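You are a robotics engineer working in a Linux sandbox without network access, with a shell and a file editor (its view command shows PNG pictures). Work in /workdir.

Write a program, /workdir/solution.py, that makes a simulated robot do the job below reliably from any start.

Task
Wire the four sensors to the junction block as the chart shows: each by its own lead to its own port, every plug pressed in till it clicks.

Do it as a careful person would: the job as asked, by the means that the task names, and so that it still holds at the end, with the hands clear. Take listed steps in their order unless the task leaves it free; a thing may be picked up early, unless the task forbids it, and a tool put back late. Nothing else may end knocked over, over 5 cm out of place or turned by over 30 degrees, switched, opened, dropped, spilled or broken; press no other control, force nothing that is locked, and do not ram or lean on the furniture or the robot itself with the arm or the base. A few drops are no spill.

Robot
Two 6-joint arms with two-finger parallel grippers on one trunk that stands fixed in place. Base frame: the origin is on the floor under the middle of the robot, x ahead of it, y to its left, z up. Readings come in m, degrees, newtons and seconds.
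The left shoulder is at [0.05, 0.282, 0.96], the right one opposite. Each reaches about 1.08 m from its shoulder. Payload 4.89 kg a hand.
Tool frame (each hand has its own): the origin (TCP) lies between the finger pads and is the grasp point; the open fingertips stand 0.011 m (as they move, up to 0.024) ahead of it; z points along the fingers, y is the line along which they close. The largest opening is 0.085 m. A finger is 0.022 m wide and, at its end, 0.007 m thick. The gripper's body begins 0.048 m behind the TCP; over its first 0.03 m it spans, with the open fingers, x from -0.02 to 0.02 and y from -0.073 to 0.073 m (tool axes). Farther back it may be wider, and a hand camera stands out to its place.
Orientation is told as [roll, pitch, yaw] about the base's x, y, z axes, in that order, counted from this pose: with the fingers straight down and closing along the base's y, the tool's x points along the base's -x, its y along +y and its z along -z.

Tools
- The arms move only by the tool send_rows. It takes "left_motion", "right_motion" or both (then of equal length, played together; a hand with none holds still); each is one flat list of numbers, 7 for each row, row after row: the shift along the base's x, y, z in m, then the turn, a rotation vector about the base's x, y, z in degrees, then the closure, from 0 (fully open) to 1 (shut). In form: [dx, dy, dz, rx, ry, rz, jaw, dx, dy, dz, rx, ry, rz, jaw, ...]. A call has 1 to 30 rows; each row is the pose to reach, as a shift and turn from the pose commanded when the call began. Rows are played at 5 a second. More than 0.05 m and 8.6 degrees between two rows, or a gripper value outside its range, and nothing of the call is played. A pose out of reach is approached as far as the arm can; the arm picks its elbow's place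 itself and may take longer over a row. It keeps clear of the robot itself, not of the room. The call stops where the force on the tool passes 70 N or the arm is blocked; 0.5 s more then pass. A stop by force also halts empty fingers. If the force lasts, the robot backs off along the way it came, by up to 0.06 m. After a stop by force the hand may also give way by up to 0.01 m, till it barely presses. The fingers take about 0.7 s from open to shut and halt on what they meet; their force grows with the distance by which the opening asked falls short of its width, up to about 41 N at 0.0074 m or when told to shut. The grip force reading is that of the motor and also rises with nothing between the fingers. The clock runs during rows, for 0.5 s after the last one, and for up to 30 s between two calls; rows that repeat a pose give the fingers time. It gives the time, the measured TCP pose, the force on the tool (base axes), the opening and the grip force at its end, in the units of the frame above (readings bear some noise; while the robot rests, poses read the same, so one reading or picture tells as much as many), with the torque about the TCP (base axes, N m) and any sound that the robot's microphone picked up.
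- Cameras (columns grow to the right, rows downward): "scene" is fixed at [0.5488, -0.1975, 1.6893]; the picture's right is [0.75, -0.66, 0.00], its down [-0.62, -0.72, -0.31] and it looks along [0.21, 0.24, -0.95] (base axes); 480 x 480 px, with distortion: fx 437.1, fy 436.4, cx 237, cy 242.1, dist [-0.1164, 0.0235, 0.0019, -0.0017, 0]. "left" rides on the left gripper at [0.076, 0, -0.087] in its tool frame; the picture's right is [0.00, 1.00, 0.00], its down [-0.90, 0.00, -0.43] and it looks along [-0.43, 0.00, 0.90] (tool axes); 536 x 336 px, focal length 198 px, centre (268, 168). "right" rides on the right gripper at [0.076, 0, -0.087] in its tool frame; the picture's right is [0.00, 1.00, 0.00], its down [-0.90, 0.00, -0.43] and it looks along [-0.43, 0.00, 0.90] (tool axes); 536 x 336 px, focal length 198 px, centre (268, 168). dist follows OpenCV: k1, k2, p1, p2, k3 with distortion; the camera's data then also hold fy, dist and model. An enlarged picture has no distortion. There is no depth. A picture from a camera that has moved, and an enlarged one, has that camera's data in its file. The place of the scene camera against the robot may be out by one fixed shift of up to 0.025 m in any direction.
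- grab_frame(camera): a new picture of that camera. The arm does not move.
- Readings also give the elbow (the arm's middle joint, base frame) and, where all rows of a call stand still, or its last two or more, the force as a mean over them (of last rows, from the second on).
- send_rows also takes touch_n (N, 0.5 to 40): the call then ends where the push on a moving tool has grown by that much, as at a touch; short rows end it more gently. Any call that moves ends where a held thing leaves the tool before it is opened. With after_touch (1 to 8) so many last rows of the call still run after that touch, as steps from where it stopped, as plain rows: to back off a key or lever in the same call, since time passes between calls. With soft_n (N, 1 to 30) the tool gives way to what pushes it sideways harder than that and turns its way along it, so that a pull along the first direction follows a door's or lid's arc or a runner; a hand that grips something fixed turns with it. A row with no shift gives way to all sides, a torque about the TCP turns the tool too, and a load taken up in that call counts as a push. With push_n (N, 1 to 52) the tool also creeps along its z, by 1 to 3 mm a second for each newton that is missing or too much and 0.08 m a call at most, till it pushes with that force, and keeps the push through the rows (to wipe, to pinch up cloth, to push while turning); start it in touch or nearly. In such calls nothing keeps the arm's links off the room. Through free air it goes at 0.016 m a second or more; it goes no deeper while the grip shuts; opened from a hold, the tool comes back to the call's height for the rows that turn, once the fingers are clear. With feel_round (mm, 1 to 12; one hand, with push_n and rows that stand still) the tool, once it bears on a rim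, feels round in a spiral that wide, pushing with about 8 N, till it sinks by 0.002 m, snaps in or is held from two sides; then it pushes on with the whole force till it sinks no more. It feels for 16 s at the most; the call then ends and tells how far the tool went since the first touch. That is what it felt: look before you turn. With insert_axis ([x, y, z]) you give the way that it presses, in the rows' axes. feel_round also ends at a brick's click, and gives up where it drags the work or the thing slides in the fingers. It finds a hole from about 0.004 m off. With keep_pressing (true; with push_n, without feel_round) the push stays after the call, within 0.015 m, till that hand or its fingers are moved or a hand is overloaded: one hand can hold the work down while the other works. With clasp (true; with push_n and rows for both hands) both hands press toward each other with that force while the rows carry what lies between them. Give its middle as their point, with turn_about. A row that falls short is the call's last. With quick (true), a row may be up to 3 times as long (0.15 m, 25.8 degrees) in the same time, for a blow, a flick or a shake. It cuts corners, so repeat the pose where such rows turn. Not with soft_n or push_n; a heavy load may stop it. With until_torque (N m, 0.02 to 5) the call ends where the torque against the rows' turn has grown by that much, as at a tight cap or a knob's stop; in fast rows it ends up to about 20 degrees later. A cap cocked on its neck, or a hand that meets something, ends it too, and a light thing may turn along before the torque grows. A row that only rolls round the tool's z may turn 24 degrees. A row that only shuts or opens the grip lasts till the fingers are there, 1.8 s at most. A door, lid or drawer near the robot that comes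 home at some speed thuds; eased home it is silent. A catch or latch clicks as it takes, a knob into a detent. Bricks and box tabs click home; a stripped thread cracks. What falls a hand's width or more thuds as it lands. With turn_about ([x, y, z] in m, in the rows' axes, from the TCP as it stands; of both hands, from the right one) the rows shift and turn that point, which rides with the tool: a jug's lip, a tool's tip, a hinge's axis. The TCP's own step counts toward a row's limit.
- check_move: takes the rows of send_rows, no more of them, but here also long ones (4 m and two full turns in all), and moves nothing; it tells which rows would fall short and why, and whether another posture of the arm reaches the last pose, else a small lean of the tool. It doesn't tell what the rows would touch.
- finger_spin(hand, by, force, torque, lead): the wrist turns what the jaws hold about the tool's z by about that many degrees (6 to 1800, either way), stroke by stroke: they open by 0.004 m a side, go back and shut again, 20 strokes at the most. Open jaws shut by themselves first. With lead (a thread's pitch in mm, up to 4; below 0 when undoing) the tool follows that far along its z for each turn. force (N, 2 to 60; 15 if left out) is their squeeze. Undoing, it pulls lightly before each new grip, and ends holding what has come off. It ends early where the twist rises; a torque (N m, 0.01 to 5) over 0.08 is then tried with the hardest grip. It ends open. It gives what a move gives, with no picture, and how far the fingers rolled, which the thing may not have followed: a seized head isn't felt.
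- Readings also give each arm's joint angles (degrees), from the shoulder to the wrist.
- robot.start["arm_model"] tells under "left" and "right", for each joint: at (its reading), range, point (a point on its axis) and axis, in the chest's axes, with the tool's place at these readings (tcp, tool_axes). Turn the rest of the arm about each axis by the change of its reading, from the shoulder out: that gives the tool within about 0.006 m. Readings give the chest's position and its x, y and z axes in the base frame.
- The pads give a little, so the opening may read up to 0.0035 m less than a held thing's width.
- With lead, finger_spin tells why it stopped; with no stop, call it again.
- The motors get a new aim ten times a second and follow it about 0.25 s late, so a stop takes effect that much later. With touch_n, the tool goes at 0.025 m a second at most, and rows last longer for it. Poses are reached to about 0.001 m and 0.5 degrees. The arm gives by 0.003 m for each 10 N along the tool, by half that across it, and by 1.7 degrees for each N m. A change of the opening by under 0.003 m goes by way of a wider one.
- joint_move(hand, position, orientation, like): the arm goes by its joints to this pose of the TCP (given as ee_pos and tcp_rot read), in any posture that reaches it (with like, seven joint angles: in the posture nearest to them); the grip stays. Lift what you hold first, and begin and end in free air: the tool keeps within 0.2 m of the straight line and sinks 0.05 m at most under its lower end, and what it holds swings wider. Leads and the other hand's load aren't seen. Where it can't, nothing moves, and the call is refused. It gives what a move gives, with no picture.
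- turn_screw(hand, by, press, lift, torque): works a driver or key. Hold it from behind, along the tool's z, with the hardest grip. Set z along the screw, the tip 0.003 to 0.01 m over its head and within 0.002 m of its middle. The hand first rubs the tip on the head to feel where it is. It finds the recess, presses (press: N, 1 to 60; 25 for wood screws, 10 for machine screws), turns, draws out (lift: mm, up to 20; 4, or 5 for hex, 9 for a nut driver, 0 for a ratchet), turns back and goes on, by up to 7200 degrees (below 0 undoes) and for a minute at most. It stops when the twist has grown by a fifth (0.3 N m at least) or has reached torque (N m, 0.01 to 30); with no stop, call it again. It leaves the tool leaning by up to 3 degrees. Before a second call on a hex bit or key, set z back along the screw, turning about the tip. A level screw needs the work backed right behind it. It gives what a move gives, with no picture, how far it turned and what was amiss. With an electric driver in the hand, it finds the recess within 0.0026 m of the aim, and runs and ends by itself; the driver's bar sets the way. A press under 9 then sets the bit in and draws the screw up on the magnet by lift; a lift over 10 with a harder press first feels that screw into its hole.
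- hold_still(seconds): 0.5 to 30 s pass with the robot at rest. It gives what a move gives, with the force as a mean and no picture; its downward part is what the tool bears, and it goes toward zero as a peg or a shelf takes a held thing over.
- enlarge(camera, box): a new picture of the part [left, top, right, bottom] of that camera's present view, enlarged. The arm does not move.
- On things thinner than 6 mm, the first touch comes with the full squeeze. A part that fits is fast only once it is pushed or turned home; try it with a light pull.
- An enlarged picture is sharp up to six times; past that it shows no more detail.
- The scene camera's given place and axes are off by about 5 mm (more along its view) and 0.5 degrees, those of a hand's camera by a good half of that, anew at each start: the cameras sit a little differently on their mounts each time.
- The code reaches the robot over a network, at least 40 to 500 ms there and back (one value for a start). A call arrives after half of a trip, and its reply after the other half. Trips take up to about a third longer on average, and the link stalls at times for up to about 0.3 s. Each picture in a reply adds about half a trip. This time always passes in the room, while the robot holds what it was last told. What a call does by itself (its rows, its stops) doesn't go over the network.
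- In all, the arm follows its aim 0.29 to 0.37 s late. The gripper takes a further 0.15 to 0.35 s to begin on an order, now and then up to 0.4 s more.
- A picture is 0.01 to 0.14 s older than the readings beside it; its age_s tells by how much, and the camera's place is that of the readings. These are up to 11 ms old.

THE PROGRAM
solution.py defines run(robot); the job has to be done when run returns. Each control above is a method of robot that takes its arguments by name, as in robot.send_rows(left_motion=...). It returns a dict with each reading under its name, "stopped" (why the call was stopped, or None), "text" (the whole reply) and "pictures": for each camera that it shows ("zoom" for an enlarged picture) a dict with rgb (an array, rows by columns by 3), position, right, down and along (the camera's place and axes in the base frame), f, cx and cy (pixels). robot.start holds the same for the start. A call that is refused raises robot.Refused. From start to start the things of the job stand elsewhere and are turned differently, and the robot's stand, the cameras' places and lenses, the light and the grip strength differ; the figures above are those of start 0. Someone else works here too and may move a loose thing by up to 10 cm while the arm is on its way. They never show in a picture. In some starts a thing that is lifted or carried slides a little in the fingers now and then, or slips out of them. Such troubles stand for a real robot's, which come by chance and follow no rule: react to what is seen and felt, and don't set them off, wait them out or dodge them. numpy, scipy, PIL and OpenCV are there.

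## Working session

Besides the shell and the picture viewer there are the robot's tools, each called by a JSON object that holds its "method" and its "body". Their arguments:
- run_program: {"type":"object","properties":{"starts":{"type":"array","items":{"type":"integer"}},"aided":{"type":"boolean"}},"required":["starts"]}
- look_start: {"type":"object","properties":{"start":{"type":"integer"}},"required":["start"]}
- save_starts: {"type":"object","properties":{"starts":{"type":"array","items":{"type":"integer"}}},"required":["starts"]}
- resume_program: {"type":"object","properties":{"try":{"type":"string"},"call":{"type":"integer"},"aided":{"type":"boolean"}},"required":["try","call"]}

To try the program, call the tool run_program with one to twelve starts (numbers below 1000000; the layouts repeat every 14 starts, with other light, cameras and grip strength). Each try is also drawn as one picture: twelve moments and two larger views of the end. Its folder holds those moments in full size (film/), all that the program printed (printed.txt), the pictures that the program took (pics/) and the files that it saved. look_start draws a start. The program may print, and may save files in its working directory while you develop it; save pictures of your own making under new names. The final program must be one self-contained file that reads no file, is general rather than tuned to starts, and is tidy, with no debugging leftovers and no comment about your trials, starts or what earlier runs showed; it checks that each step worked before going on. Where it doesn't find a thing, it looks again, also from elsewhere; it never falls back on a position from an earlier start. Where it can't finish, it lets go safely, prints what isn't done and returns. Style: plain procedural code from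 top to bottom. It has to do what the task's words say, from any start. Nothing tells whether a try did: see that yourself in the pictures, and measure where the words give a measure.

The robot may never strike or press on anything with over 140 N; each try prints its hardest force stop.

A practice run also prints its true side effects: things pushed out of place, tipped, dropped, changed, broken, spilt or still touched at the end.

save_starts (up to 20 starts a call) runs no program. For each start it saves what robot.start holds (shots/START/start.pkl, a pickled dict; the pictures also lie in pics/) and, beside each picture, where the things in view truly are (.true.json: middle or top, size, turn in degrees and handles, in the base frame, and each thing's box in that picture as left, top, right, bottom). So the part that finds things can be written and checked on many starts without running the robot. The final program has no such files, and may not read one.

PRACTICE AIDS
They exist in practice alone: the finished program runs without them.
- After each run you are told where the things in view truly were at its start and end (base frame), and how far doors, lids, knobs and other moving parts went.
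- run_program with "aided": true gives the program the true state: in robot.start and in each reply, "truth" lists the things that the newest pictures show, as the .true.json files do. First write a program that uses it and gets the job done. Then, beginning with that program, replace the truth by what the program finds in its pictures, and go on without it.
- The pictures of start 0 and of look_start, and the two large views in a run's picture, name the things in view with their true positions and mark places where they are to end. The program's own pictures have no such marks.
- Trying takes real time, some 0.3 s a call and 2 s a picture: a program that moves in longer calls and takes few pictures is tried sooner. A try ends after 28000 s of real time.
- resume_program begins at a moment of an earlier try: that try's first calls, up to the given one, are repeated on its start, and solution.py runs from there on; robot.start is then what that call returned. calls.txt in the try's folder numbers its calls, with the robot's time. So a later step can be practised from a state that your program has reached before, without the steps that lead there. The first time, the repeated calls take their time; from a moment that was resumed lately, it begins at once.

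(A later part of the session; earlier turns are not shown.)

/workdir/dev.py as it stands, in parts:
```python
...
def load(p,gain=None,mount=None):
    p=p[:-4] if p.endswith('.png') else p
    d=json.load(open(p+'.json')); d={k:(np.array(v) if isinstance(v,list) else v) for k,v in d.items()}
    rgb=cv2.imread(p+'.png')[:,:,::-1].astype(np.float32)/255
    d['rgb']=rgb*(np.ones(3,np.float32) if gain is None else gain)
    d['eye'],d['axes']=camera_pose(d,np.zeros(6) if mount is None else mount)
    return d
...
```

```bash
cd /workdir && sed -n 820,1209p solution.py
```

```text
def held_neck(job, hand):
    place, axes = tool_pose(job, hand)
    return place + axes @ job["hold"][hand]["neck"]


def far_end(job, hand):
    """Where the other end of the lead in this hand is, and how far from there this end lies easily."""
    colour, other, here = job["hold"][hand]["colour"], OTHER[hand], held_neck(job, hand)
    if (colour, other) in job["seated"]:
        return socket_of(job, colour, other), 0.39
    if other in job["hold"]:
        end = held_neck(job, other)
        return end, 0.39 if end[2] > job["bench"] + 0.08 else 0.48
    return max([plug["neck"] for plug in job["view"]["plugs"][colour]] + [here - [0, SIDE[hand] * 0.35, 0]],
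               key=lambda end: np.linalg.norm(end - here)), 0.48


def open_bench(job, colour):
    """Places on the bench before the fixtures, and how much room there is about each for a plug of this lead."""
    view = job["view"]
    taken = np.any([~view["bare"]] + [view["tops"][other] > 0.4 for other in HUES if other != colour], 0)
    points, room = view["points"][::5, ::5], ndimage.distance_transform_edt(~taken)[::5, ::5] * 0.001
    ahead = (points[..., 0] > job["back"] - 0.2) & (points[..., 0] < job["back"] - 0.04)
    return points[ahead], np.minimum(room, fixture_distance(job, points) - 0.035)[ahead]


def set_down(job, hand):
    """Lay the held plug on the nearest free part of the bench, pointing away from the lead's other end."""
    points, room = open_bench(job, job["hold"][hand]["colour"])
    end, easy = far_end(job, hand)
    span = np.linalg.norm(points - end, axis=-1)
    wrong = np.maximum(np.abs(span - easy) - 0.035, 0)
    wrong += np.maximum(0.75 * span - SIDE[hand] * (points[:, 1] - end[1]), 0)
    way = np.linalg.norm(points - held_neck(job, hand), axis=-1)
    best = np.argmin(way + 12 * np.maximum(0.04 - room, 0) + 30 * wrong)
    bearing = np.degrees(np.arctan2(*(points[best] - end)[1::-1]))
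    pose = aim_pose(job, hand, [*(points[best] + 0.012 * heading(bearing))[:2], job["bench"] + RADIUS], bearing)
    here = tool_pose(job, hand)
    height = max(here[0][2] - pose[0][2], 0.045)
    travel(job, {hand: raised(here, pose[0][2] + height - here[0][2])}, {hand: raised(pose, height)},
           {hand: raised(pose, 0.025)}, pace=0.6)
    if not travel(job, {hand: pose}, pace=0.06, touch_n=3):
        shift(job, hand, 0.001 * UP)
    rise(job, hand, 0.028)


def lay_out(job, hand):
    """Lift a lead by its held plug till it hangs free, and lay it down straight with its far plug in the open."""
    colour = job["hold"][hand]["colour"]
    points, room = open_bench(job, colour)
    ahead, across = SPOTS[job["layings"] % len(SPOTS)]
    job["layings"] += 1
    wish = [job["back"] - ahead, -SIDE[hand] * across, job["bench"]]
    cost = np.sum(((points - wish) / [0.018, 0.05, 1]) ** 2, 1) - np.minimum(room, 0.04) / 0.008
    spot = points[np.argmin(np.where(-SIDE[hand] * points[:, 1] < across + 0.03, cost, np.inf))]
    poses = [aim_pose(job, hand, spot + [-near, SIDE[hand] * out, height], SIDE[hand] * bearing, dip)
             for near, out, height, bearing, dip in LAYING]
    travel(job, {OTHER[hand]: home(job, OTHER[hand], 0.5)})
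    travel(job, {hand: raised(tool_pose(job, hand), 0.08)}, pace=0.2)
    if job["layings"] > 1 and any(plug["neck"][0] > job["back"] for plug in job["view"]["plugs"][colour]):
        # The far plug is caught behind those that are in: draw it out sideways, from under their leads.
        aside = [job["back"] - 0.12, job["centre"] + SIDE[hand] * 0.73, job["bench"] + 0.25]
        travel(job, {hand: aim_pose(job, hand, aside, SIDE[hand] * 90, 25)}, pace=0.15, touch_n=6)
    travel(job, {hand: poses[0]}, {hand: poses[1]}, pace=0.5)
    job["reading"] = job["robot"].hold_still(seconds=15)
    if holding(job, hand):
        travel(job, *({hand: pose} for pose in poses[2:]), pace=0.5)


def plan_pinch(job, view, colour):
    """The hand and the upright pose with most room to pinch a lead's cable, or None."""
    cable = view["points"][view["tops"][colour] > 0.5]
    about = np.concatenate(clutter(job, view, colour))
    best = 0.0, None
    for point in cable[::25]:
        piece = cable[np.linalg.norm(cable - point, axis=1) < 0.02]
        middle = piece.mean(0)
        _, spreads, directions = np.linalg.svd(piece - middle, full_matrices=False)
        straight = len(piece) >= 100 and spreads[1] < 0.2 * spreads[0]
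        if not (straight and job["view"]["edge"] + 0.02 < middle[0] < job["back"]):
            continue
        hand = "left" if middle[1] > job["centre"] else "right"
        axes = attitude((np.degrees(np.arctan2(*directions[0, 1::-1])) + 90) % 180 - 90, 0)
        place = np.array([*middle[:2], job["bench"] + FINGER_TOE[2]])
        spare = min(np.min(np.linalg.norm(about - middle, axis=1), initial=0.05) - 0.018,
                    fixture_distance(job, place + gripper_points(0.016) @ axes.T).min())
        worth = min(spare, 0.01) + 0.01 * (middle[0] - job["back"] + 0.05)
        if worth > best[0]:
            best = worth, (hand, (place, axes))
    return best[1]


def draw_out(job, colour):
    """Pinch the cable of a lead whose plugs cannot be taken, and draw it toward the middle of the bench."""
    plan = plan_pinch(job, look_over(job), colour)
    if plan is None:
        return False
    hand, pose = plan
    plan = plan_pinch(job, look_down(job, hand, pose[0] - FINGER_TOE[2] * UP)[1], colour)
    if plan is None:
        return False
    pose = plan[1]
    job["opening"][hand] = 0.016
    if travel(job, {hand: raised(pose, 0.1)}, {hand: raised(pose, 0.025)}):
        travel(job, {hand: raised(pose, -0.002)}, pace=0.05, touch_n=3)
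        shift(job, hand, 0.001 * UP)
        gap = set_jaws(job, hand, 0.0)[hand + "_finger_gap"]
        if 0.001 < gap < 0.009:
            travel(job, {hand: raised(pose, 0.02)}, {hand: ([job["back"] - 0.16, *pose[0][1:]] + 0.01 * UP, pose[1])},
                   pace=0.15, touch_n=8)
    rise(job, hand, 0.016)
    return True


# ---------------------------------------------------------------- plugging in

def upright_pose(job, hand, hold, neck):
    """Tool pose that has a held plug pointing straight down with its neck at this place."""
    axes = attitude(job["fixture"][hand]["yaw"], np.degrees(np.arctan2(hold["axis"][2], hold["axis"][0])) - 90)
    return neck - axes @ hold["neck"], axes


def see_hold(job, hand):
    """Look how far the plug has slid along in the fingers. Tells whether it can still be pressed home."""
    hold, (place, axes) = job["hold"][hand], tool_pose(job, hand)
    told = {"neck": place + axes @ hold["neck"], "axis": axes @ hold["axis"]}

    def beliefs(neck, axis):
        slide = (neck - told["neck"]) @ told["axis"]
        return [slide / 0.01, *(neck - told["neck"] - slide * told["axis"]) / 0.0001, *(axis - told["axis"]) / 0.002]

    plug = fit_plug([photo(job, hand, HOLD_BOX)], hold["colour"], told, beliefs, (0.007, 0.003, 0.0015), sides=False)
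    slide = (plug["neck"] - told["neck"]) @ told["axis"]
    if plug["fit"] > 0.2:
        hold["neck"] = hold["neck"] + slide * hold["axis"]
    return (FINGER_TOE - hold["neck"]) @ hold["axis"] < COLLAR - 0.0015


def carry(job, colour):
    """Lift the lead by its held plugs and bring them, pointing down, before their sockets."""
    necks = {hand: socket_of(job, colour, hand) + [-0.09, 0, 0.08] for hand in HANDS}
    if len(job["hold"]) == 2:
        necks["right"][1] = necks["left"][1] - np.clip(necks["left"][1] - necks["right"][1], 0.28, 0.35)
    goals = {hand: upright_pose(job, hand, hold, necks[hand]) for hand, hold in job["hold"].items()}
    lifted = {}
    for hand, goal in goals.items():
        place, axes = tool_pose(job, hand)
        place += 0.025 * unit(far_end(job, hand)[0] - place) + [0.3 * max(goal[0][0] - place[0], 0), 0, 0]
        lifted[hand] = np.array([*place[:2], job["bench"] + 0.15]), line((place, axes), goal, 6)[0][1]
    return travel(job, lifted, pace=0.17) and travel(job, goals, pace=0.7)


def press_home(job, hand, socket):
    """Lower the held plug into the socket under it and press it in. Tells whether it clicked home."""
    def height():
        return (held_neck(job, hand) - socket)[2]

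    heard = shift(job, hand, (0.011 - height()) * UP, rows=10, touch_n=7)["text"]
    if height() > NOSE - 0.0035:
        heard += shift(job, hand, [0, 0, 0], rest=3, push_n=12, feel_round=6, insert_axis=[0, 0, -1])["text"]
    if height() < NOSE - 0.0035:
        heard += shift(job, hand, -0.022 * UP, rows=14, touch_n=16)["text"]
    askew = np.linalg.norm((held_neck(job, hand) - socket)[:2]) > 0.0015
    if height() < NOSE - 0.006 and (askew or "snap" not in heard):
        # A plug that went in askew binds: grip it anew, square to the socket, and press again.
        square = upright_pose(job, hand, job["hold"][hand], socket + height() * UP)
        set_jaws(job, hand, 0.021)
        travel(job, {hand: square}, pace=0.1)
        set_jaws(job, hand, 0.0)
        heard += shift(job, hand, -0.016 * UP, rows=11, touch_n=18)["text"]
    return "snap" in heard and "pop" not in heard.split("snap")[-1] and height() < COLLAR + 0.003


def back_off(job, hand):
    """Let go of a plug in its socket and leave the fixture the way the hand came."""
    set_jaws(job, hand, 0.028)
    job["hold"].pop(hand, None)
    place, axes = tool_pose(job, hand)
    back = place - 0.07 * heading(job["fixture"][hand]["yaw"]) + 0.015 * UP
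    travel(job, {hand: (back, axes)}, {hand: (back + [-0.06, SIDE[hand] * 0.03, 0.06], axes)}, pace=0.7)
    travel(job, {hand: home(job, hand, 0.36 if OTHER[hand] in job["hold"] else 0.22)})


def plug_in(job, hand, colour):
    """Plug in the held end of a lead. If that fails, the hold is marked for taking anew."""
    socket, back = socket_of(job, colour, hand), heading(job["fixture"][hand]["yaw"])

    def over(offset, height):
        return {hand: upright_pose(job, hand, job["hold"][hand], socket + offset * back + (NOSE + height) * UP)}

    travel(job, over(-0.05, 0.035), over(0, 0.018), pace=0.7)
    if holding(job, hand) and see_hold(job, hand):
        travel(job, over(0, 0.009))
        travel(job, over(0, 0.004), touch_n=7)
        if holding(job, hand) and press_home(job, hand, socket):
            job["seated"].add((colour, hand))
            back_off(job, hand)
            return True
        shift(job, hand, 0.03 * UP, rows=6, rest=1)
    place, axes = tool_pose(job, hand)
    travel(job, {hand: (place + 0.02 * UP, axes)}, {hand: (place + 0.04 * UP - 0.11 * back, axes)}, pace=0.7)
    if holding(job, hand):
        job["hold"][hand]["firm"] = False
    return False


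def shed(job, hand):
    """After losing a plug, open wide and turn the fingers down, so that its cable slides off them."""
    set_jaws(job, hand, 0.06)
    place, axes = tool_pose(job, hand)
    down = place + 0.01 * UP, attitude(angles(axes)[0], 0)
    travel(job, {hand: down}, {hand: raised(down, 0.06)}, pace=0.5)


def take_seated(job, hand, colour):
    """Grip the plug that should stand in a socket. Tells whether it is there."""
    socket, back = socket_of(job, colour, hand), heading(job["fixture"][hand]["yaw"])
    plug = {"neck": socket + COLLAR * UP, "axis": -UP}
    pose = upright_pose(job, hand, NEAT_HOLD, plug["neck"])
    job["opening"][hand] = 0.034
    job["seated"].discard((colour, hand))
    travel(job, {hand: (pose[0] - 0.12 * back + 0.06 * UP, pose[1])}, {hand: (pose[0] - 0.035 * back, pose[1])})
    if travel(job, {hand: pose}, pace=0.1, touch_n=5) and grip(job, hand, colour, plug, True):
        return True
    back_off(job, hand)
    return False


def unplug(job, hand, colour):
    if take_seated(job, hand, colour):
        place, axes = tool_pose(job, hand)
        travel(job, {hand: (place + 0.035 * UP, axes)}, {hand: (place + [-0.11, 0, 0.07], axes)}, pace=0.4)


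def stands_home(job, hand, colour, pic):
    """Whether a picture shows that lead's plug fully down in its socket."""
    neck = socket_of(job, colour, hand) + COLLAR * UP

    def beliefs(place, axis):
        return [*(place - neck) / [0.00005, 0.0005, 0.01], *axis[:2] / 0.002]

    plug = fit_plug([pic], colour, {"neck": neck, "axis": -UP}, beliefs, (0.005, 0.002, 0.001))
    return plug["fit"] > 0.5 and np.linalg.norm(plug["neck"] - neck) < 0.0025


def inspect(job):
    """Look at all plugs that are in; press on those that do not show as home, and note those that are out."""
    for hand in HANDS:
        doubtful = [colour for colour in HUES if (colour, hand) in job["seated"]]
        for yaw, pitch in ((0, -55), (SIDE[hand] * -20, -45)):
            if doubtful:
                travel(job, {OTHER[hand]: home(job, OTHER[hand], 0.4)})
                travel(job, {hand: viewpoint(job["fixture"][hand]["middle"] + 0.02 * UP, yaw, pitch, 0.26)})
                pic = photo(job, hand, ROW_BOX)
                doubtful = [colour for colour in doubtful if not stands_home(job, hand, colour, pic)]
        for colour in doubtful:
            if take_seated(job, hand, colour):
                shift(job, hand, 0.025 * UP, rows=8, rest=1)
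                plug_in(job, hand, colour)
                if hand in job["hold"]:
                    set_down(job, hand)
        travel(job, {hand: home(job, hand, 0.4)})


# ---------------------------------------------------------------- the job

def can_go_on(job):
    return job["reading"]["t"] < TIME_LIMIT and not job["jammed"]


def open_ends(job, colour):
    return [hand for hand in HANDS if (colour, hand) not in job["seated"]]


def share_out(job, colour):
    """Which hand is to take which loose plug of a lead, and how well it can: {hand: (plug, plan)}."""
    hands = [hand for hand in open_ends(job, colour) if hand not in job["hold"]]
    plugs = sorted(job["view"]["plugs"][colour], key=lambda plug: -plug["neck"][1])
    if len(hands) == 2 and len(plugs) == 1:
        hands = ["left" if plugs[0]["neck"][1] > job["centre"] else "right"]
    about = clutter(job, job["view"], colour)
    return {hand: (plug, plan_grasp(job, hand, plug, *about)) for hand, plug in zip(hands, plugs)}


def next_lead(job, colours):
    """The lead that lies on top and is easiest to take."""
    def merit(colour):
        plans = [plan for _, plan in share_out(job, colour).values()]
        whole = sum(length for _, length in burdens(job["view"], colour))
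        ease = 3 * sum(max(plan["worth"], -0.01) for plan in plans) - 0.1 * (len(plans) < 2)
        return ease - whole + 0.3 * strays(job, colour)

    return max(colours, key=merit)


def secure(job, colours):
    """Look over the bench, and lay any plug that hangs over its edge back on it."""
    look_over(job)
    for colour in colours * 2:
        for hand, (plug, _) in share_out(job, colour).items():
            if plug["neck"][0] < job["view"]["edge"] + 0.005 and can_go_on(job):
                if grasp(job, hand, colour, plug) == "held":
                    set_down(job, hand)
                look_over(job)
                break


def take_next(job, colour, tries):
    """Try for the loose plug of a lead that has been tried least and is easiest to take."""
    choices = share_out(job, colour)
    if not choices:
        return "missed"
    hand = min(choices, key=lambda hand: (tries[hand], -choices[hand][1]["worth"]))
    outcome = grasp(job, hand, colour, choices[hand][0])
    tries[hand] += outcome != "held"
    if outcome == "held":
        job["view"]["plugs"][colour] = [plug for plug in job["view"]["plugs"][colour] if plug is not choices[hand][0]]
    return outcome


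def wire(job, colour):
    """Plug in both ends of a lead, a step at a time, looking again after each mishap."""
    tries, rounds, misses, fresh = dict.fromkeys(HANDS, 0), 0, 0, True
    crossings = [place[1] for place, _ in burdens(job["view"], colour)]
    tangled, job["layings"] = bool(crossings), 0
    if tangled:
        middle = np.mean([plug["neck"][1] for plug in job["view"]["plugs"][colour]])
        tries["left" if np.mean(crossings) > middle else "right"] = 1
    while open_ends(job, colour) and rounds < 30 and can_go_on(job):
        ends = open_ends(job, colour)
        held = [hand for hand in ends if hand in job["hold"] and holding(job, hand)]
        unfit = [hand for hand in held if not job["hold"][hand]["firm"]]
        if held == ends and unfit:
            set_down(job, unfit[0])
        elif held == ends:
            carry(job, colour)
            for hand in ends:
                if not (all(holding(job, end) for end in open_ends(job, colour)) and plug_in(job, hand, colour)):
                    break
            for hand in open_ends(job, colour):
                if not holding(job, hand):
                    shed(job, hand)
            tangled = len(job["hold"]) == 1 and len(open_ends(job, colour)) == 2
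        elif tangled and held:
            lay_out(job, held[0])
            tangled, misses = False, 0
        elif tangled and len(ends) == 1:
            unplug(job, OTHER[ends[0]], colour)
        elif misses >= 3 and not held:
            if not draw_out(job, colour):
                break
            misses = 0
        else:
            if not fresh:
                look_over(job, out=(0.22, 0.1, 0.34)[misses % 3])
            outcome = take_next(job, colour, tries)
            misses += outcome != "held"
            tangled |= outcome == "cramped" or misses >= 2
            if outcome == "held":
                fresh, misses = True, 0
                continue
        rounds, fresh = rounds + 1, False
    for hand in list(job["hold"]):
        if holding(job, hand):
            set_down(job, hand)


def run(robot):
    job = new_job(robot)
    if not survey(job):
        print("Not done: the sensors or the junction block were not found.")
        return
    if not read_chart(job):
        print("Not done: the chart could not be read.")
        return
    for _ in range(3):
        colours = [colour for colour in HUES if open_ends(job, colour)]
        if not (colours and can_go_on(job)):
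            break
        while colours and can_go_on(job):
            secure(job, colours)
            colour = next_lead(job, colours)
            colours.remove(colour)
            wire(job, colour)
        inspect(job)
    travel(job, {hand: home(job, hand, 0.4) for hand in HANDS})
    for colour in HUES:
        for hand in open_ends(job, colour):
            print(f"Not done: the {colour} lead is not plugged into the {FIXTURE[hand]}.")
```

{"method": "run_program", "body": {"starts": [314159,271828,161803,141421,577215,693147,866025,412311,223606,999331,173205,264575], "aided": false}}

```text
start 314159: the program ran to its end; ended at 482 s after 225 calls; force stops 0; side effects: none; picture: runs/039_start314159/film.png
truly, at the start (base frame, m): yellow lead middle [0.799, 0.033, 0.745]; yellow plug middle [0.76, 0.284, 0.747], turned 25.0 degrees; yellow plug middle [0.773, -0.225, 0.747], turned 175.0 degrees; blue lead middle [0.683, 0.108, 0.743]; blue plug middle [0.678, 0.368, 0.747], turned 56.0 degrees; blue plug middle [0.688, -0.152, 0.747], turned 37.0 degrees; orange lead middle [0.819, 0.06, 0.743]; orange plug middle [0.815, 0.32, 0.747], turned 43.0 degrees; orange plug middle [0.832, -0.199, 0.747], turned 54.0 degrees; green lead middle [0.79, -0.049, 0.743]; green plug middle [0.741, 0.206, 0.747], turned 54.0 degrees; green plug middle [0.835, -0.304, 0.747], turned 57.0 degrees
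truly, at the end (base frame, m): yellow lead middle [0.921, 0.075, 0.882]; yellow plug middle [0.885, 0.263, 0.803], turned 34.0 degrees; yellow plug middle [0.885, -0.111, 0.803], turned 145.0 degrees; blue lead middle [0.937, 0.104, 0.918]; blue plug middle [0.885, 0.211, 0.803], turned -2.0 degrees; blue plug middle [0.885, -0.007, 0.803], turned 180.0 degrees; orange lead middle [0.92, 0.007, 0.901]; orange plug middle [0.885, 0.158, 0.803], turned 18.0 degrees; orange plug middle [0.884, -0.163, 0.803], turned 178.0 degrees; green lead middle [0.95, 0.017, 0.907]; green plug middle [0.885, 0.107, 0.803], turned 2.0 degrees; green plug middle [0.885, -0.059, 0.803], turned 180.0 degrees

start 271828: the program ran to its end; ended at 427 s after 220 calls; force stops 0; side effects: none; picture: runs/039_start271828/film.png
truly, at the start (base frame, m): yellow lead middle [0.729, -0.087, 0.744]; yellow plug middle [0.73, 0.173, 0.747], turned 52.0 degrees; yellow plug middle [0.715, -0.346, 0.747], turned 62.0 degrees; blue lead middle [0.683, 0.071, 0.743]; blue plug middle [0.743, 0.324, 0.747], turned 46.0 degrees; blue plug middle [0.624, -0.182, 0.747], turned 25.0 degrees; orange lead middle [0.762, -0.045, 0.744]; orange plug middle [0.759, 0.214, 0.747], turned 2.0 degrees; orange plug middle [0.741, -0.302, 0.747], turned 167.0 degrees; green lead middle [0.731, -0.149, 0.743]; green plug middle [0.68, 0.1, 0.748], turned -87.0 degrees; green plug middle [0.784, -0.399, 0.747], turned 95.0 degrees
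truly, at the end (base frame, m): yellow lead middle [0.864, -0.025, 0.889]; yellow plug middle [0.834, 0.163, 0.803], turned 2.0 degrees; yellow plug middle [0.835, -0.211, 0.803], turned 180.0 degrees; blue lead middle [0.854, -0.002, 0.841]; blue plug middle [0.835, 0.111, 0.803], turned -3.0 degrees; blue plug middle [0.835, -0.107, 0.803], turned -176.0 degrees; orange lead middle [0.854, -0.099, 0.912]; orange plug middle [0.835, 0.059, 0.803], turned 7.0 degrees; orange plug middle [0.835, -0.263, 0.803], turned 177.0 degrees; green lead middle [0.891, -0.075, 0.92]; green plug middle [0.835, 0.007, 0.803], turned 16.0 degrees; green plug middle [0.835, -0.159, 0.803], turned 176.0 degrees

start 161803: the program ran to its end; ended at 421 s after 206 calls; force stops 0; side effects: none; picture: runs/039_start161803/film.png
truly, at the start (base frame, m): yellow lead middle [0.758, 0.04, 0.745]; yellow plug middle [0.794, 0.287, 0.747], turned 60.0 degrees; yellow plug middle [0.611, -0.138, 0.729], turned -153.0 degrees; blue lead middle [0.755, -0.133, 0.743]; blue plug middle [0.752, 0.127, 0.747], turned 45.0 degrees; blue plug middle [0.775, -0.393, 0.747], turned 42.0 degrees; orange lead middle [0.766, 0.051, 0.744]; orange plug middle [0.734, 0.308, 0.747], turned 54.0 degrees; orange plug middle [0.806, -0.205, 0.747], turned 56.0 degrees; green lead middle [0.713, -0.06, 0.743]; green plug middle [0.741, 0.199, 0.747], turned 42.0 degrees; green plug middle [0.686, -0.318, 0.747], turned 40.0 degrees
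truly, at the end (base frame, m): yellow lead middle [0.915, -0.03, 0.891]; yellow plug middle [0.885, 0.163, 0.803], turned -1.0 degrees; yellow plug middle [0.885, -0.212, 0.803], turned 174.0 degrees; blue lead middle [0.92, -0.039, 0.891]; blue plug middle [0.885, 0.11, 0.803], turned -2.0 degrees; blue plug middle [0.885, -0.108, 0.803], turned 179.0 degrees; orange lead middle [0.934, -0.098, 0.894]; orange plug middle [0.885, 0.059, 0.803], turned -4.0 degrees; orange plug middle [0.885, -0.263, 0.803], turned -178.0 degrees; green lead middle [0.951, -0.077, 0.908]; green plug middle [0.885, 0.007, 0.803], turned -3.0 degrees; green plug middle [0.885, -0.159, 0.803], turned -178.0 degrees

start 141421: the program ran to its end; ended at 439 s after 205 calls; force stops 0; side effects: none; picture: runs/039_start141421/film.png
truly, at the start (base frame, m): yellow lead middle [0.742, 0.121, 0.744]; yellow plug middle [0.725, 0.38, 0.747], turned -178.0 degrees; yellow plug middle [0.748, -0.137, 0.747], turned -2.0 degrees; blue lead middle [0.704, -0.05, 0.746]; blue plug middle [0.677, 0.208, 0.747], turned -2.0 degrees; blue plug middle [0.742, -0.307, 0.747], turned -174.0 degrees; orange lead middle [0.821, 0.164, 0.743]; orange plug middle [0.837, 0.423, 0.747], turned 39.0 degrees; orange plug middle [0.809, -0.096, 0.747], turned 46.0 degrees; green lead middle [0.708, 0.01, 0.743]; green plug middle [0.758, 0.262, 0.747], turned 36.0 degrees; green plug middle [0.722, -0.245, 0.747], turned 69.0 degrees
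truly, at the end (base frame, m): yellow lead middle [0.921, 0.074, 0.885]; yellow plug middle [0.885, 0.263, 0.803], turned -33.0 degrees; yellow plug middle [0.885, -0.111, 0.803], turned -146.0 degrees; blue lead middle [0.934, 0.098, 0.912]; blue plug middle [0.885, 0.211, 0.803], turned 146.0 degrees; blue plug middle [0.885, -0.007, 0.803], turned 36.0 degrees; orange lead middle [0.924, 0.001, 0.904]; orange plug middle [0.885, 0.159, 0.803], turned 0.0 degrees; orange plug middle [0.885, -0.163, 0.803], turned -179.0 degrees; green lead middle [0.944, 0.013, 0.916]; green plug middle [0.885, 0.107, 0.803], turned 3.0 degrees; green plug middle [0.886, -0.059, 0.803], turned -180.0 degrees

start 577215: the program ran to its end; ended at 416 s after 215 calls; force stops 0; side effects: none; picture: runs/039_start577215/film.png
truly, at the start (base frame, m): yellow lead middle [0.754, -0.242, 0.744]; yellow plug middle [0.724, 0.016, 0.747], turned 46.0 degrees; yellow plug middle [0.808, -0.496, 0.747], turned 68.0 degrees; blue lead middle [0.621, -0.206, 0.743]; blue plug middle [0.614, 0.054, 0.747], turned 57.0 degrees; blue plug middle [0.629, -0.466, 0.747], turned 38.0 degrees; orange lead middle [0.764, -0.125, 0.743]; orange plug middle [0.767, 0.135, 0.747], turned 44.0 degrees; orange plug middle [0.751, -0.385, 0.747], turned 51.0 degrees; green lead middle [0.683, -0.111, 0.743]; green plug middle [0.673, 0.149, 0.747], turned 51.0 degrees; green plug middle [0.694, -0.371, 0.747], turned 49.0 degrees
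truly, at the end (base frame, m): yellow lead middle [0.853, -0.126, 0.895]; yellow plug middle [0.835, 0.063, 0.803], turned -1.0 degrees; yellow plug middle [0.835, -0.311, 0.803], turned 178.0 degrees; blue lead middle [0.856, -0.095, 0.934]; blue plug middle [0.836, 0.011, 0.803], turned -1.0 degrees; blue plug middle [0.835, -0.207, 0.803], turned -178.0 degrees; orange lead middle [0.847, -0.199, 0.914]; orange plug middle [0.835, -0.041, 0.803], turned -2.0 degrees; orange plug middle [0.836, -0.363, 0.803], turned -179.0 degrees; green lead middle [0.857, -0.185, 0.935]; green plug middle [0.835, -0.093, 0.803], turned 2.0 degrees; green plug middle [0.835, -0.259, 0.803], turned 177.0 degrees

start 693147: the program ran to its end; ended at 467 s after 205 calls; force stops 0; side effects: none; picture: runs/039_start693147/film.png
truly, at the start (base frame, m): yellow lead middle [0.742, 0.121, 0.744]; yellow plug middle [0.725, 0.38, 0.747], turned -178.0 degrees; yellow plug middle [0.748, -0.137, 0.747], turned -2.0 degrees; blue lead middle [0.704, -0.05, 0.746]; blue plug middle [0.677, 0.208, 0.747], turned -2.0 degrees; blue plug middle [0.742, -0.307, 0.747], turned -174.0 degrees; orange lead middle [0.821, 0.164, 0.743]; orange plug middle [0.837, 0.423, 0.747], turned 39.0 degrees; orange plug middle [0.809, -0.096, 0.747], turned 46.0 degrees; green lead middle [0.708, 0.01, 0.743]; green plug middle [0.758, 0.262, 0.747], turned 36.0 degrees; green plug middle [0.722, -0.245, 0.747], turned 69.0 degrees
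truly, at the end (base frame, m): yellow lead middle [0.919, 0.074, 0.887]; yellow plug middle [0.885, 0.263, 0.803], turned -35.0 degrees; yellow plug middle [0.885, -0.111, 0.803], turned -150.0 degrees; blue lead middle [0.929, 0.097, 0.915]; blue plug middle [0.885, 0.211, 0.803], turned 146.0 degrees; blue plug middle [0.885, -0.007, 0.803], turned 34.0 degrees; orange lead middle [0.919, 0.001, 0.906]; orange plug middle [0.885, 0.159, 0.803], turned 2.0 degrees; orange plug middle [0.885, -0.163, 0.803], turned 178.0 degrees; green lead middle [0.938, 0.011, 0.92]; green plug middle [0.885, 0.107, 0.803], turned -1.0 degrees; green plug middle [0.885, -0.06, 0.803], turned -180.0 degrees

start 866025: the program ran to its end; ended at 460 s after 213 calls; force stops 0; side effects: none; picture: runs/039_start866025/film.png
truly, at the start (base frame, m): yellow lead middle [0.799, 0.033, 0.745]; yellow plug middle [0.76, 0.284, 0.747], turned 25.0 degrees; yellow plug middle [0.773, -0.225, 0.747], turned 175.0 degrees; blue lead middle [0.683, 0.108, 0.743]; blue plug middle [0.678, 0.368, 0.747], turned 56.0 degrees; blue plug middle [0.688, -0.152, 0.747], turned 37.0 degrees; orange lead middle [0.819, 0.06, 0.743]; orange plug middle [0.815, 0.32, 0.747], turned 43.0 degrees; orange plug middle [0.832, -0.199, 0.747], turned 54.0 degrees; green lead middle [0.79, -0.049, 0.743]; green plug middle [0.741, 0.206, 0.747], turned 54.0 degrees; green plug middle [0.835, -0.304, 0.747], turned 57.0 degrees
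truly, at the end (base frame, m): yellow lead middle [0.922, 0.075, 0.88]; yellow plug middle [0.885, 0.263, 0.803], turned 37.0 degrees; yellow plug middle [0.885, -0.111, 0.803], turned 144.0 degrees; blue lead middle [0.943, 0.104, 0.914]; blue plug middle [0.885, 0.211, 0.803], turned 2.0 degrees; blue plug middle [0.885, -0.007, 0.803], turned 180.0 degrees; orange lead middle [0.925, 0.006, 0.898]; orange plug middle [0.885, 0.159, 0.803], turned 17.0 degrees; orange plug middle [0.886, -0.164, 0.803], turned -179.0 degrees; green lead middle [0.953, 0.014, 0.897]; green plug middle [0.885, 0.107, 0.803], turned 1.0 degrees; green plug middle [0.885, -0.059, 0.803], turned 177.0 degrees

start 412311: the program ran to its end; ended at 482 s after 243 calls; force stops 0; side effects: none; picture: runs/039_start412311/film.png
truly, at the start (base frame, m): yellow lead middle [0.708, -0.107, 0.745]; yellow plug middle [0.709, 0.131, 0.747], turned -28.0 degrees; yellow plug middle [0.714, -0.345, 0.747], turned 156.0 degrees; blue lead middle [0.718, -0.022, 0.743]; blue plug middle [0.735, 0.237, 0.747], turned 53.0 degrees; blue plug middle [0.696, -0.28, 0.747], turned 36.0 degrees; orange lead middle [0.75, -0.103, 0.743]; orange plug middle [0.747, 0.157, 0.747], turned 43.0 degrees; orange plug middle [0.753, -0.363, 0.747], turned 54.0 degrees; green lead middle [0.656, -0.068, 0.743]; green plug middle [0.665, 0.192, 0.747], turned 47.0 degrees; green plug middle [0.647, -0.327, 0.747], turned 45.0 degrees
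truly, at the end (base frame, m): yellow lead middle [0.845, -0.076, 0.896]; yellow plug middle [0.835, 0.112, 0.803], turned 22.0 degrees; yellow plug middle [0.835, -0.261, 0.803], turned 162.0 degrees; blue lead middle [0.862, -0.044, 0.851]; blue plug middle [0.835, 0.061, 0.803], turned 2.0 degrees; blue plug middle [0.834, -0.157, 0.803], turned -175.0 degrees; orange lead middle [0.849, -0.15, 0.913]; orange plug middle [0.835, 0.008, 0.803], turned 3.0 degrees; orange plug middle [0.835, -0.313, 0.803], turned -179.0 degrees; green lead middle [0.861, -0.136, 0.934]; green plug middle [0.835, -0.043, 0.803], turned 1.0 degrees; green plug middle [0.835, -0.209, 0.803], turned -179.0 degrees

start 223606: the program ran to its end; ended at 447 s after 217 calls; force stops 0; side effects: none; picture: runs/039_start223606/film.png
truly, at the start (base frame, m): yellow lead middle [0.774, -0.051, 0.743]; yellow plug middle [0.773, 0.209, 0.747], turned 55.0 degrees; yellow plug middle [0.776, -0.311, 0.747], turned 51.0 degrees; blue lead middle [0.681, -0.057, 0.743]; blue plug middle [0.69, 0.203, 0.747], turned 53.0 degrees; blue plug middle [0.671, -0.317, 0.747], turned 34.0 degrees; orange lead middle [0.804, 0.049, 0.743]; orange plug middle [0.801, 0.309, 0.747], turned 44.0 degrees; orange plug middle [0.807, -0.211, 0.747], turned 50.0 degrees; green lead middle [0.723, -0.031, 0.743]; green plug middle [0.728, 0.229, 0.747], turned 48.0 degrees; green plug middle [0.718, -0.291, 0.747], turned 45.0 degrees
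truly, at the end (base frame, m): yellow lead middle [0.9, -0.026, 0.896]; yellow plug middle [0.885, 0.163, 0.803], turned 1.0 degrees; yellow plug middle [0.885, -0.211, 0.803], turned 179.0 degrees; blue lead middle [0.901, 0.004, 0.934]; blue plug middle [0.886, 0.111, 0.803], turned -4.0 degrees; blue plug middle [0.885, -0.108, 0.803], turned -178.0 degrees; orange lead middle [0.894, -0.1, 0.914]; orange plug middle [0.885, 0.059, 0.803], turned 0.0 degrees; orange plug middle [0.885, -0.263, 0.803], turned 180.0 degrees; green lead middle [0.902, -0.085, 0.936]; green plug middle [0.885, 0.007, 0.803], turned 0.0 degrees; green plug middle [0.885, -0.159, 0.803], turned 178.0 degrees

start 999331: the program ran to its end; ended at 615 s after 270 calls; force stops 0; side effects: none; picture: runs/039_start999331/film.png
truly, at the start (base frame, m): yellow lead middle [0.708, -0.107, 0.745]; yellow plug middle [0.709, 0.131, 0.747], turned -28.0 degrees; yellow plug middle [0.714, -0.345, 0.747], turned 156.0 degrees; blue lead middle [0.718, -0.022, 0.743]; blue plug middle [0.735, 0.237, 0.747], turned 53.0 degrees; blue plug middle [0.696, -0.28, 0.747], turned 36.0 degrees; orange lead middle [0.75, -0.103, 0.743]; orange plug middle [0.747, 0.157, 0.747], turned 43.0 degrees; orange plug middle [0.753, -0.363, 0.747], turned 54.0 degrees; green lead middle [0.656, -0.068, 0.743]; green plug middle [0.665, 0.192, 0.747], turned 47.0 degrees; green plug middle [0.647, -0.327, 0.747], turned 45.0 degrees
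truly, at the end (base frame, m): yellow lead middle [0.85, -0.077, 0.895]; yellow plug middle [0.835, 0.112, 0.803], turned 19.0 degrees; yellow plug middle [0.835, -0.262, 0.803], turned 171.0 degrees; blue lead middle [0.903, -0.075, 0.879]; blue plug middle [0.835, 0.06, 0.803], turned 0.0 degrees; blue plug middle [0.835, -0.157, 0.803], turned -179.0 degrees; orange lead middle [0.891, -0.14, 0.883]; orange plug middle [0.835, 0.009, 0.803], turned 0.0 degrees; orange plug middle [0.835, -0.313, 0.803], turned -175.0 degrees; green lead middle [0.917, -0.129, 0.878]; green plug middle [0.835, -0.043, 0.803], turned 3.0 degrees; green plug middle [0.835, -0.209, 0.803], turned -180.0 degrees

start 173205: the program ran to its end; ended at 462 s after 199 calls; force stops 0; side effects: none; picture: runs/039_start173205/film.png
truly, at the start (base frame, m): yellow lead middle [0.708, -0.107, 0.745]; yellow plug middle [0.709, 0.131, 0.747], turned -28.0 degrees; yellow plug middle [0.714, -0.345, 0.747], turned 156.0 degrees; blue lead middle [0.718, -0.022, 0.743]; blue plug middle [0.735, 0.237, 0.747], turned 53.0 degrees; blue plug middle [0.696, -0.28, 0.747], turned 36.0 degrees; orange lead middle [0.75, -0.103, 0.743]; orange plug middle [0.747, 0.157, 0.747], turned 43.0 degrees; orange plug middle [0.753, -0.363, 0.747], turned 54.0 degrees; green lead middle [0.656, -0.068, 0.743]; green plug middle [0.665, 0.192, 0.747], turned 47.0 degrees; green plug middle [0.647, -0.327, 0.747], turned 45.0 degrees
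truly, at the end (base frame, m): yellow lead middle [0.845, -0.077, 0.895]; yellow plug middle [0.834, 0.112, 0.803], turned 23.0 degrees; yellow plug middle [0.835, -0.261, 0.803], turned 163.0 degrees; blue lead middle [0.845, -0.05, 0.839]; blue plug middle [0.835, 0.061, 0.803], turned -2.0 degrees; blue plug middle [0.835, -0.157, 0.803], turned -178.0 degrees; orange lead middle [0.843, -0.147, 0.913]; orange plug middle [0.835, 0.009, 0.803], turned 7.0 degrees; orange plug middle [0.835, -0.313, 0.803], turned -180.0 degrees; green lead middle [0.864, -0.136, 0.933]; green plug middle [0.835, -0.043, 0.803], turned 2.0 degrees; green plug middle [0.835, -0.209, 0.803], turned 179.0 degrees

start 264575: the program ran to its end; ended at 415 s after 206 calls; force stops 0; side effects: none; picture: runs/039_start264575/film.png
truly, at the start (base frame, m): yellow lead middle [0.82, 0.09, 0.744]; yellow plug middle [0.853, 0.346, 0.747], turned 49.0 degrees; yellow plug middle [0.759, -0.16, 0.748], turned -105.0 degrees; blue lead middle [0.675, -0.022, 0.743]; blue plug middle [0.674, 0.238, 0.747], turned 55.0 degrees; blue plug middle [0.675, -0.282, 0.747], turned 36.0 degrees; orange lead middle [0.791, -0.027, 0.743]; orange plug middle [0.798, 0.228, 0.747], turned 17.0 degrees; orange plug middle [0.799, -0.279, 0.747], turned 22.0 degrees; green lead middle [0.723, 0.044, 0.743]; green plug middle [0.728, 0.304, 0.747], turned 48.0 degrees; green plug middle [0.718, -0.216, 0.747], turned 46.0 degrees
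truly, at the end (base frame, m): yellow lead middle [0.9, 0.023, 0.895]; yellow plug middle [0.885, 0.213, 0.803], turned -1.0 degrees; yellow plug middle [0.885, -0.161, 0.803], turned 168.0 degrees; blue lead middle [0.9, 0.054, 0.934]; blue plug middle [0.885, 0.161, 0.803], turned -1.0 degrees; blue plug middle [0.885, -0.057, 0.803], turned 179.0 degrees; orange lead middle [0.904, -0.049, 0.912]; orange plug middle [0.885, 0.109, 0.803], turned -1.0 degrees; orange plug middle [0.885, -0.213, 0.803], turned -177.0 degrees; green lead middle [0.901, -0.036, 0.936]; green plug middle [0.885, 0.057, 0.803], turned -2.0 degrees; green plug middle [0.885, -0.109, 0.803], turned -179.0 degrees
```

```bash
cd /workdir && cmp solution.py final_v1.py.txt && cmp solution.py runs/039_start314159/solution.py && echo "solution.py = file that ran" ; for d in runs/039_*; do echo "$d printed=$(wc -c < $d/printed.txt)"; done; ls runs/039_start999331 runs/039_start999331/film; ls runs/039_start999331/pics | head -20; echo; head -30 runs/039_start999331/calls.txt | cut -c1-220; echo; cat cnt.py
```

```text
solution.py = file that ran
runs/039_start141421 printed=0
runs/039_start161803 printed=0
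runs/039_start173205 printed=0
runs/039_start223606 printed=0
runs/039_start264575 printed=0
runs/039_start271828 printed=0
runs/039_start314159 printed=0
runs/039_start412311 printed=0
runs/039_start577215 printed=0
runs/039_start693147 printed=0
runs/039_start866025 printed=0
runs/039_start999331 printed=0
runs/039_start999331:
calls.txt
film
film.png
pics
printed.txt
solution.py

runs/039_start999331/film:
00_0s.png
01_26s.png
02_57s.png
03_79s.png
04_107s.png
05_138s.png
06_196s.png
07_245s.png
08_314s.png
09_391s.png
10_518s.png
11_615s.png
000_left.json
000_left.png
000_right.json
000_right.png
000_scene.json
000_scene.png
002_zoom.json
002_zoom.png
005_zoom.json
005_zoom.png
007_zoom.json
007_zoom.png
010_zoom.json
010_zoom.png
012_zoom.json
012_zoom.png
016_zoom.json
016_zoom.png
019_zoom.json
019_zoom.png

1 1.6 s send_rows
2 1.8 s enlarge
3 6.3 s send_rows
4 6.6 s enlarge
5 9.0 s send_rows
6 9.2 s enlarge
7 12.0 s send_rows
8 12.3 s enlarge
9 14.9 s send_rows
10 15.1 s enlarge
11 20.0 s send_rows
12 22.5 s send_rows
13 22.7 s enlarge
14 25.6 s send_rows
15 25.8 s enlarge
16 28.3 s send_rows
17 28.5 s enlarge
18 31.1 s send_rows
19 31.3 s enlarge
20 34.0 s send_rows
21 34.2 s enlarge
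22 38.2 s send_rows
23 42.6 s send_rows
24 42.9 s enlarge
25 45.8 s send_rows
26 46.4 s enlarge
27 47.6 s enlarge
28 51.9 s send_rows
29 52.1 s enlarge
30 56.9 s send_rows

import sys,glob,json,cv2,collections
for run in sys.argv[1:]:
  for d in sorted(glob.glob('runs/%s_start*'%run),key=lambda d:int(d.split('start')[1])%14):
    fs=sorted(glob.glob(d+'/pics/*_zoom.json'),key=lambda f:int(f.split('/')[-1].split('_')[0]))
    f0=None; s=''
    for f in fs[11:]:
        j=json.load(open(f)); cy=j['cy']; z=j['f']
        k='W' if z<380 else 'n' if z<480 else 'r' if z<560 else 'h' if z<750 else 'H'
        s+=k
    print('%-16s L%-2d holds %d lay %d  %s'%(d[5:],int(d.split('start')[1])%14,s.count('H'),open(d+'/calls.txt').read().count('hold_still'),s))
```

View /workdir/runs/039_start999331/film.png

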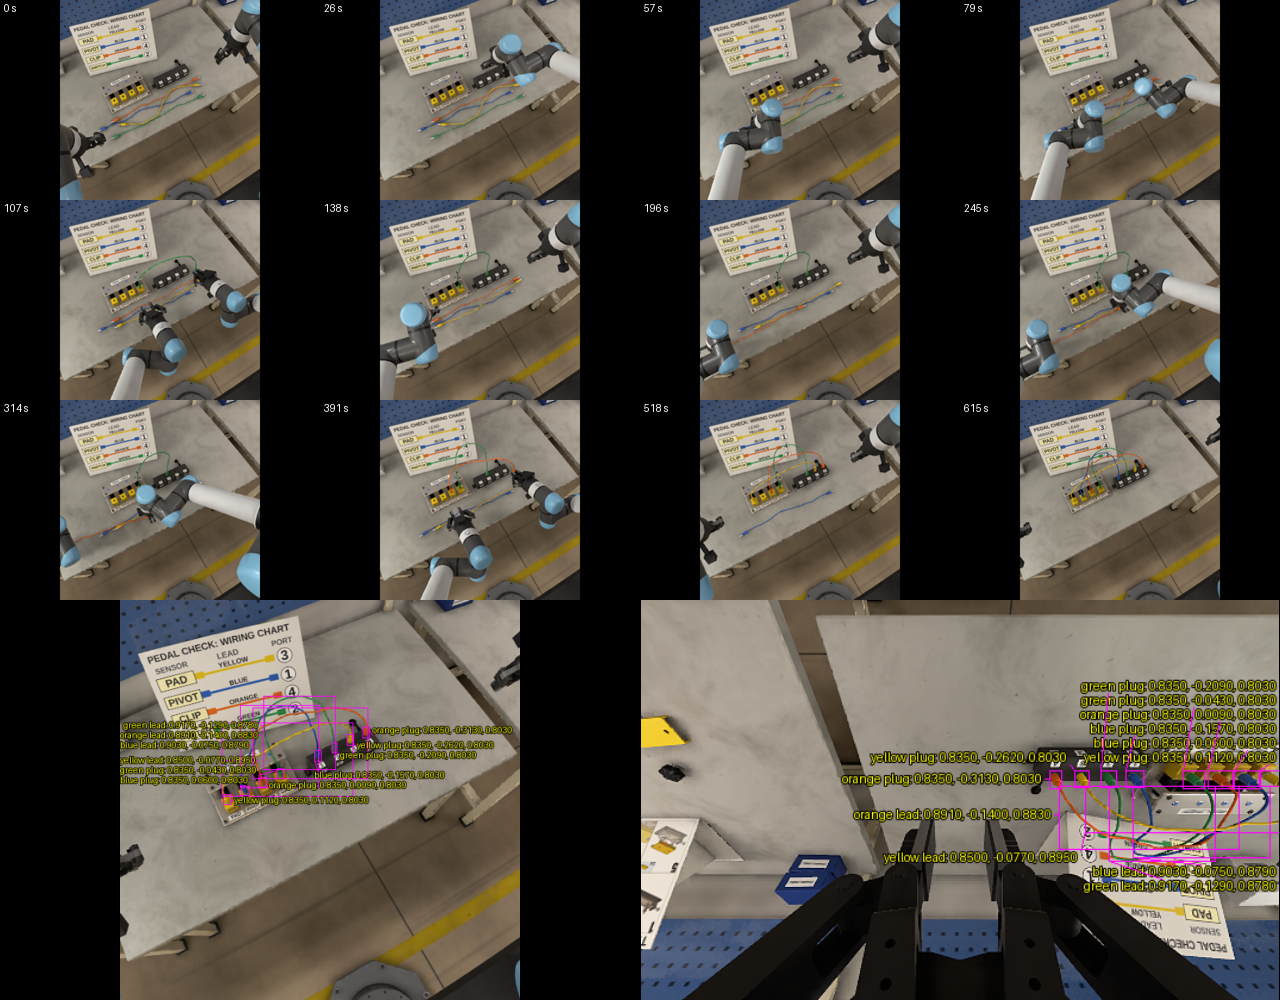

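```bash
cd /workdir && python3 cnt.py 036 037 039 && python3 - <<'E'
import glob,json,cv2,numpy as np
rows=[]
for d in sorted(glob.glob('runs/039_start*')):
    fs=sorted(glob.glob(d+'/pics/*_zoom.json'),key=lambda f:int(f.split('/')[-1].split('_')[0]))
    rs=[f for f in fs[11:] if 480<=json.load(open(f))['f']<560]
    ims=[]
    for f in [fs[10],rs[0],rs[-1]]:
        im=cv2.imread(f.replace('.json','.png'))[::-1,::-1]
        ims.append(cv2.resize(im,(480,300),interpolation=cv2.INTER_AREA))
    r=np.ascontiguousarray(np.hstack(ims)); cv2.putText(r,d.split('start')[1],(4,20),0,0.7,(0,0,255),2); rows.append(r)
for k in range(3): cv2.imwrite('/tmp/chk039_%d.png'%k,np.vstack(rows[4*k:4*k+4]))
E
```

```text
036_start1400    L0  holds 8 lay 0  WWnhnhHHWWnhnhWnhHHWWnhnhHHWWnhnhHHrr
036_start2815    L1  holds 8 lay 0  WWnhnhHHWWnhnhHHWWnhnhHHWWnhnhHHrr
036_start4230    L2  holds 8 lay 0  WWnhnhHHWWnhnhHHWWnhnhHHWWnhnhWnhWnhHHrr
036_start5645    L3  holds 8 lay 0  WWnhnhWnhHHWWnhnhHHWWnhnhHHWWnhnhHHrr
036_start7060    L4  holds 8 lay 0  WWnhnhWnhHHWWnhnhHHWWnhnhWnhHHWWnhnhHHrr
036_start8475    L5  holds 8 lay 1  WWnhWWnhnhWnhHHWWnhnhWnhWnhWnhHHWWnhnhHHWWnhnhHHrr
036_start9890    L6  holds 8 lay 0  WWnhnhHHWWnhnhWnhHHWWnhnhHHWWnhnhHHrr
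036_start11305   L7  holds 8 lay 0  WWnhnhHHWWnhnhHHWWnhnhHHWWnhnhWnhHHrr
036_start12720   L8  holds 8 lay 2  WWnhnhHHWWnhWnWnhWnhHHWWnhnhHHWWnhnhHHrr
036_start14135   L9  holds 8 lay 0  WWWnhnhHHWWnhnhHHWWnhnhHHWWnhnhWnhHHrr
036_start15550   L10 holds 8 lay 0  WWnhnhHHWWnhnhHHWWnhnhWnhHHWWnhnhHHrr
036_start16965   L11 holds 8 lay 1  WWWnhnhHHWWnhnWnhWnhWnhHHWWnhnhHHWWnhnhHHrr
037_start828118  L4  holds 8 lay 0  WWnhnhWnhHHWWnhnhHHWWnhnhWnhHHWWnhnhHHrr
037_start628087  L5  holds 8 lay 0  WWnhWWnhnhHHWWnhnhHHWWnhnhHHWWnhnhHHrr
037_start228037  L5  holds 8 lay 0  WWnhWWnhnhHHWWnhnhHHWWnhnhHHWWnhnhHHrr
037_start58149   L7  holds 8 lay 0  WWnhnhHHWWnhnhHHWWnhnhHHWWnhnhWnhWnhHHrr
037_start328042  L8  holds 8 lay 2  WWnhnhHHWWnhWnWnhWnhHHWWnhnhHHWWnhnhHHrr
037_start728106  L8  holds 8 lay 2  WWnhnhHHWWnhWnWnhWnhHHWWnhnhHHWWnhnhHHrr
037_start78172   L10 holds 8 lay 0  WWnhnhHHWWnhnhHHWWnhnhWnhHHWWnhnhHHrr
037_start928127  L11 holds 8 lay 2  WWnhnhHHWWnhnWnhWnhHHWWnhnhHHWWnhWnhHHrr
037_start428062  L12 holds 8 lay 1  WWnhnhHHWWnhnhHHWWnhnhHHWWnhnhWnhWnhHHrr
037_start28012   L12 holds 8 lay 0  WWnhnhHHWWnhnhHHWWnhnhHHWWnhnhWnhHHrr
037_start528079  L13 holds 8 lay 1  WWWnhnhHHWWnhnhHHWWnhnhHHWWnhnWnhWnhHHrr
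037_start128029  L13 holds 8 lay 2  WWnhnWnhHHWWnhnhHHWWnhnhHHWWnhnWnhWnhHHrr
039_start264575  L3  holds 8 lay 0  WWnhnhHHWWnhnhWnhHHWWnhnhHHWWnhnhHHrr
039_start271828  L4  holds 8 lay 0  WWnhnhHHWWnhnhHHWWnhnhWnhHHWWnhnhHHrr
039_start161803  L5  holds 8 lay 0  WWnhWWnhnhHHWWnhnhHHWWnhnhHHWWnhnhHHrr
039_start693147  L7  holds 8 lay 1  WWnhnhHHWWnhnhHHWWnhnhHHWWnhnWnhHHrr
039_start141421  L7  holds 8 lay 1  WWnhnhHHWWnhnhHHWWnhnhHHWWnhnWnhHHrr
039_start577215  L9  holds 8 lay 0  WWnhnhHHWWnhnhHHWWnhnhHHWWnhnhWnhHHrr
039_start412311  L11 holds 8 lay 0  WWnhnhHHWWnhnhWnhHHWWnhnhHHWWnhnhWnhHHrr
039_start173205  L11 holds 8 lay 0  WWnhnhHHWWnhnhHHWWnhnhHHWWnhnhHHrr
039_start999331  L11 holds 8 lay 2  WWnhnhHHWWnhnWnhWnhWnhWnhWnhHHWWnhnhWnhHHWWnhnhHHrr
039_start223606  L12 holds 8 lay 0  WWnhnhHHWWnhnhHHWWnhnhHHWWnhnhWnhHHrr
039_start314159  L13 holds 8 lay 1  WWnhnhHHWWnhnhHHWWnhnhHHWWnhnWnhWnhHHrr
039_start866025  L13 holds 8 lay 1  WWnhnhHHWWnhnhHHWWnhnhHHWWnhnWnhWnhHHrr
```

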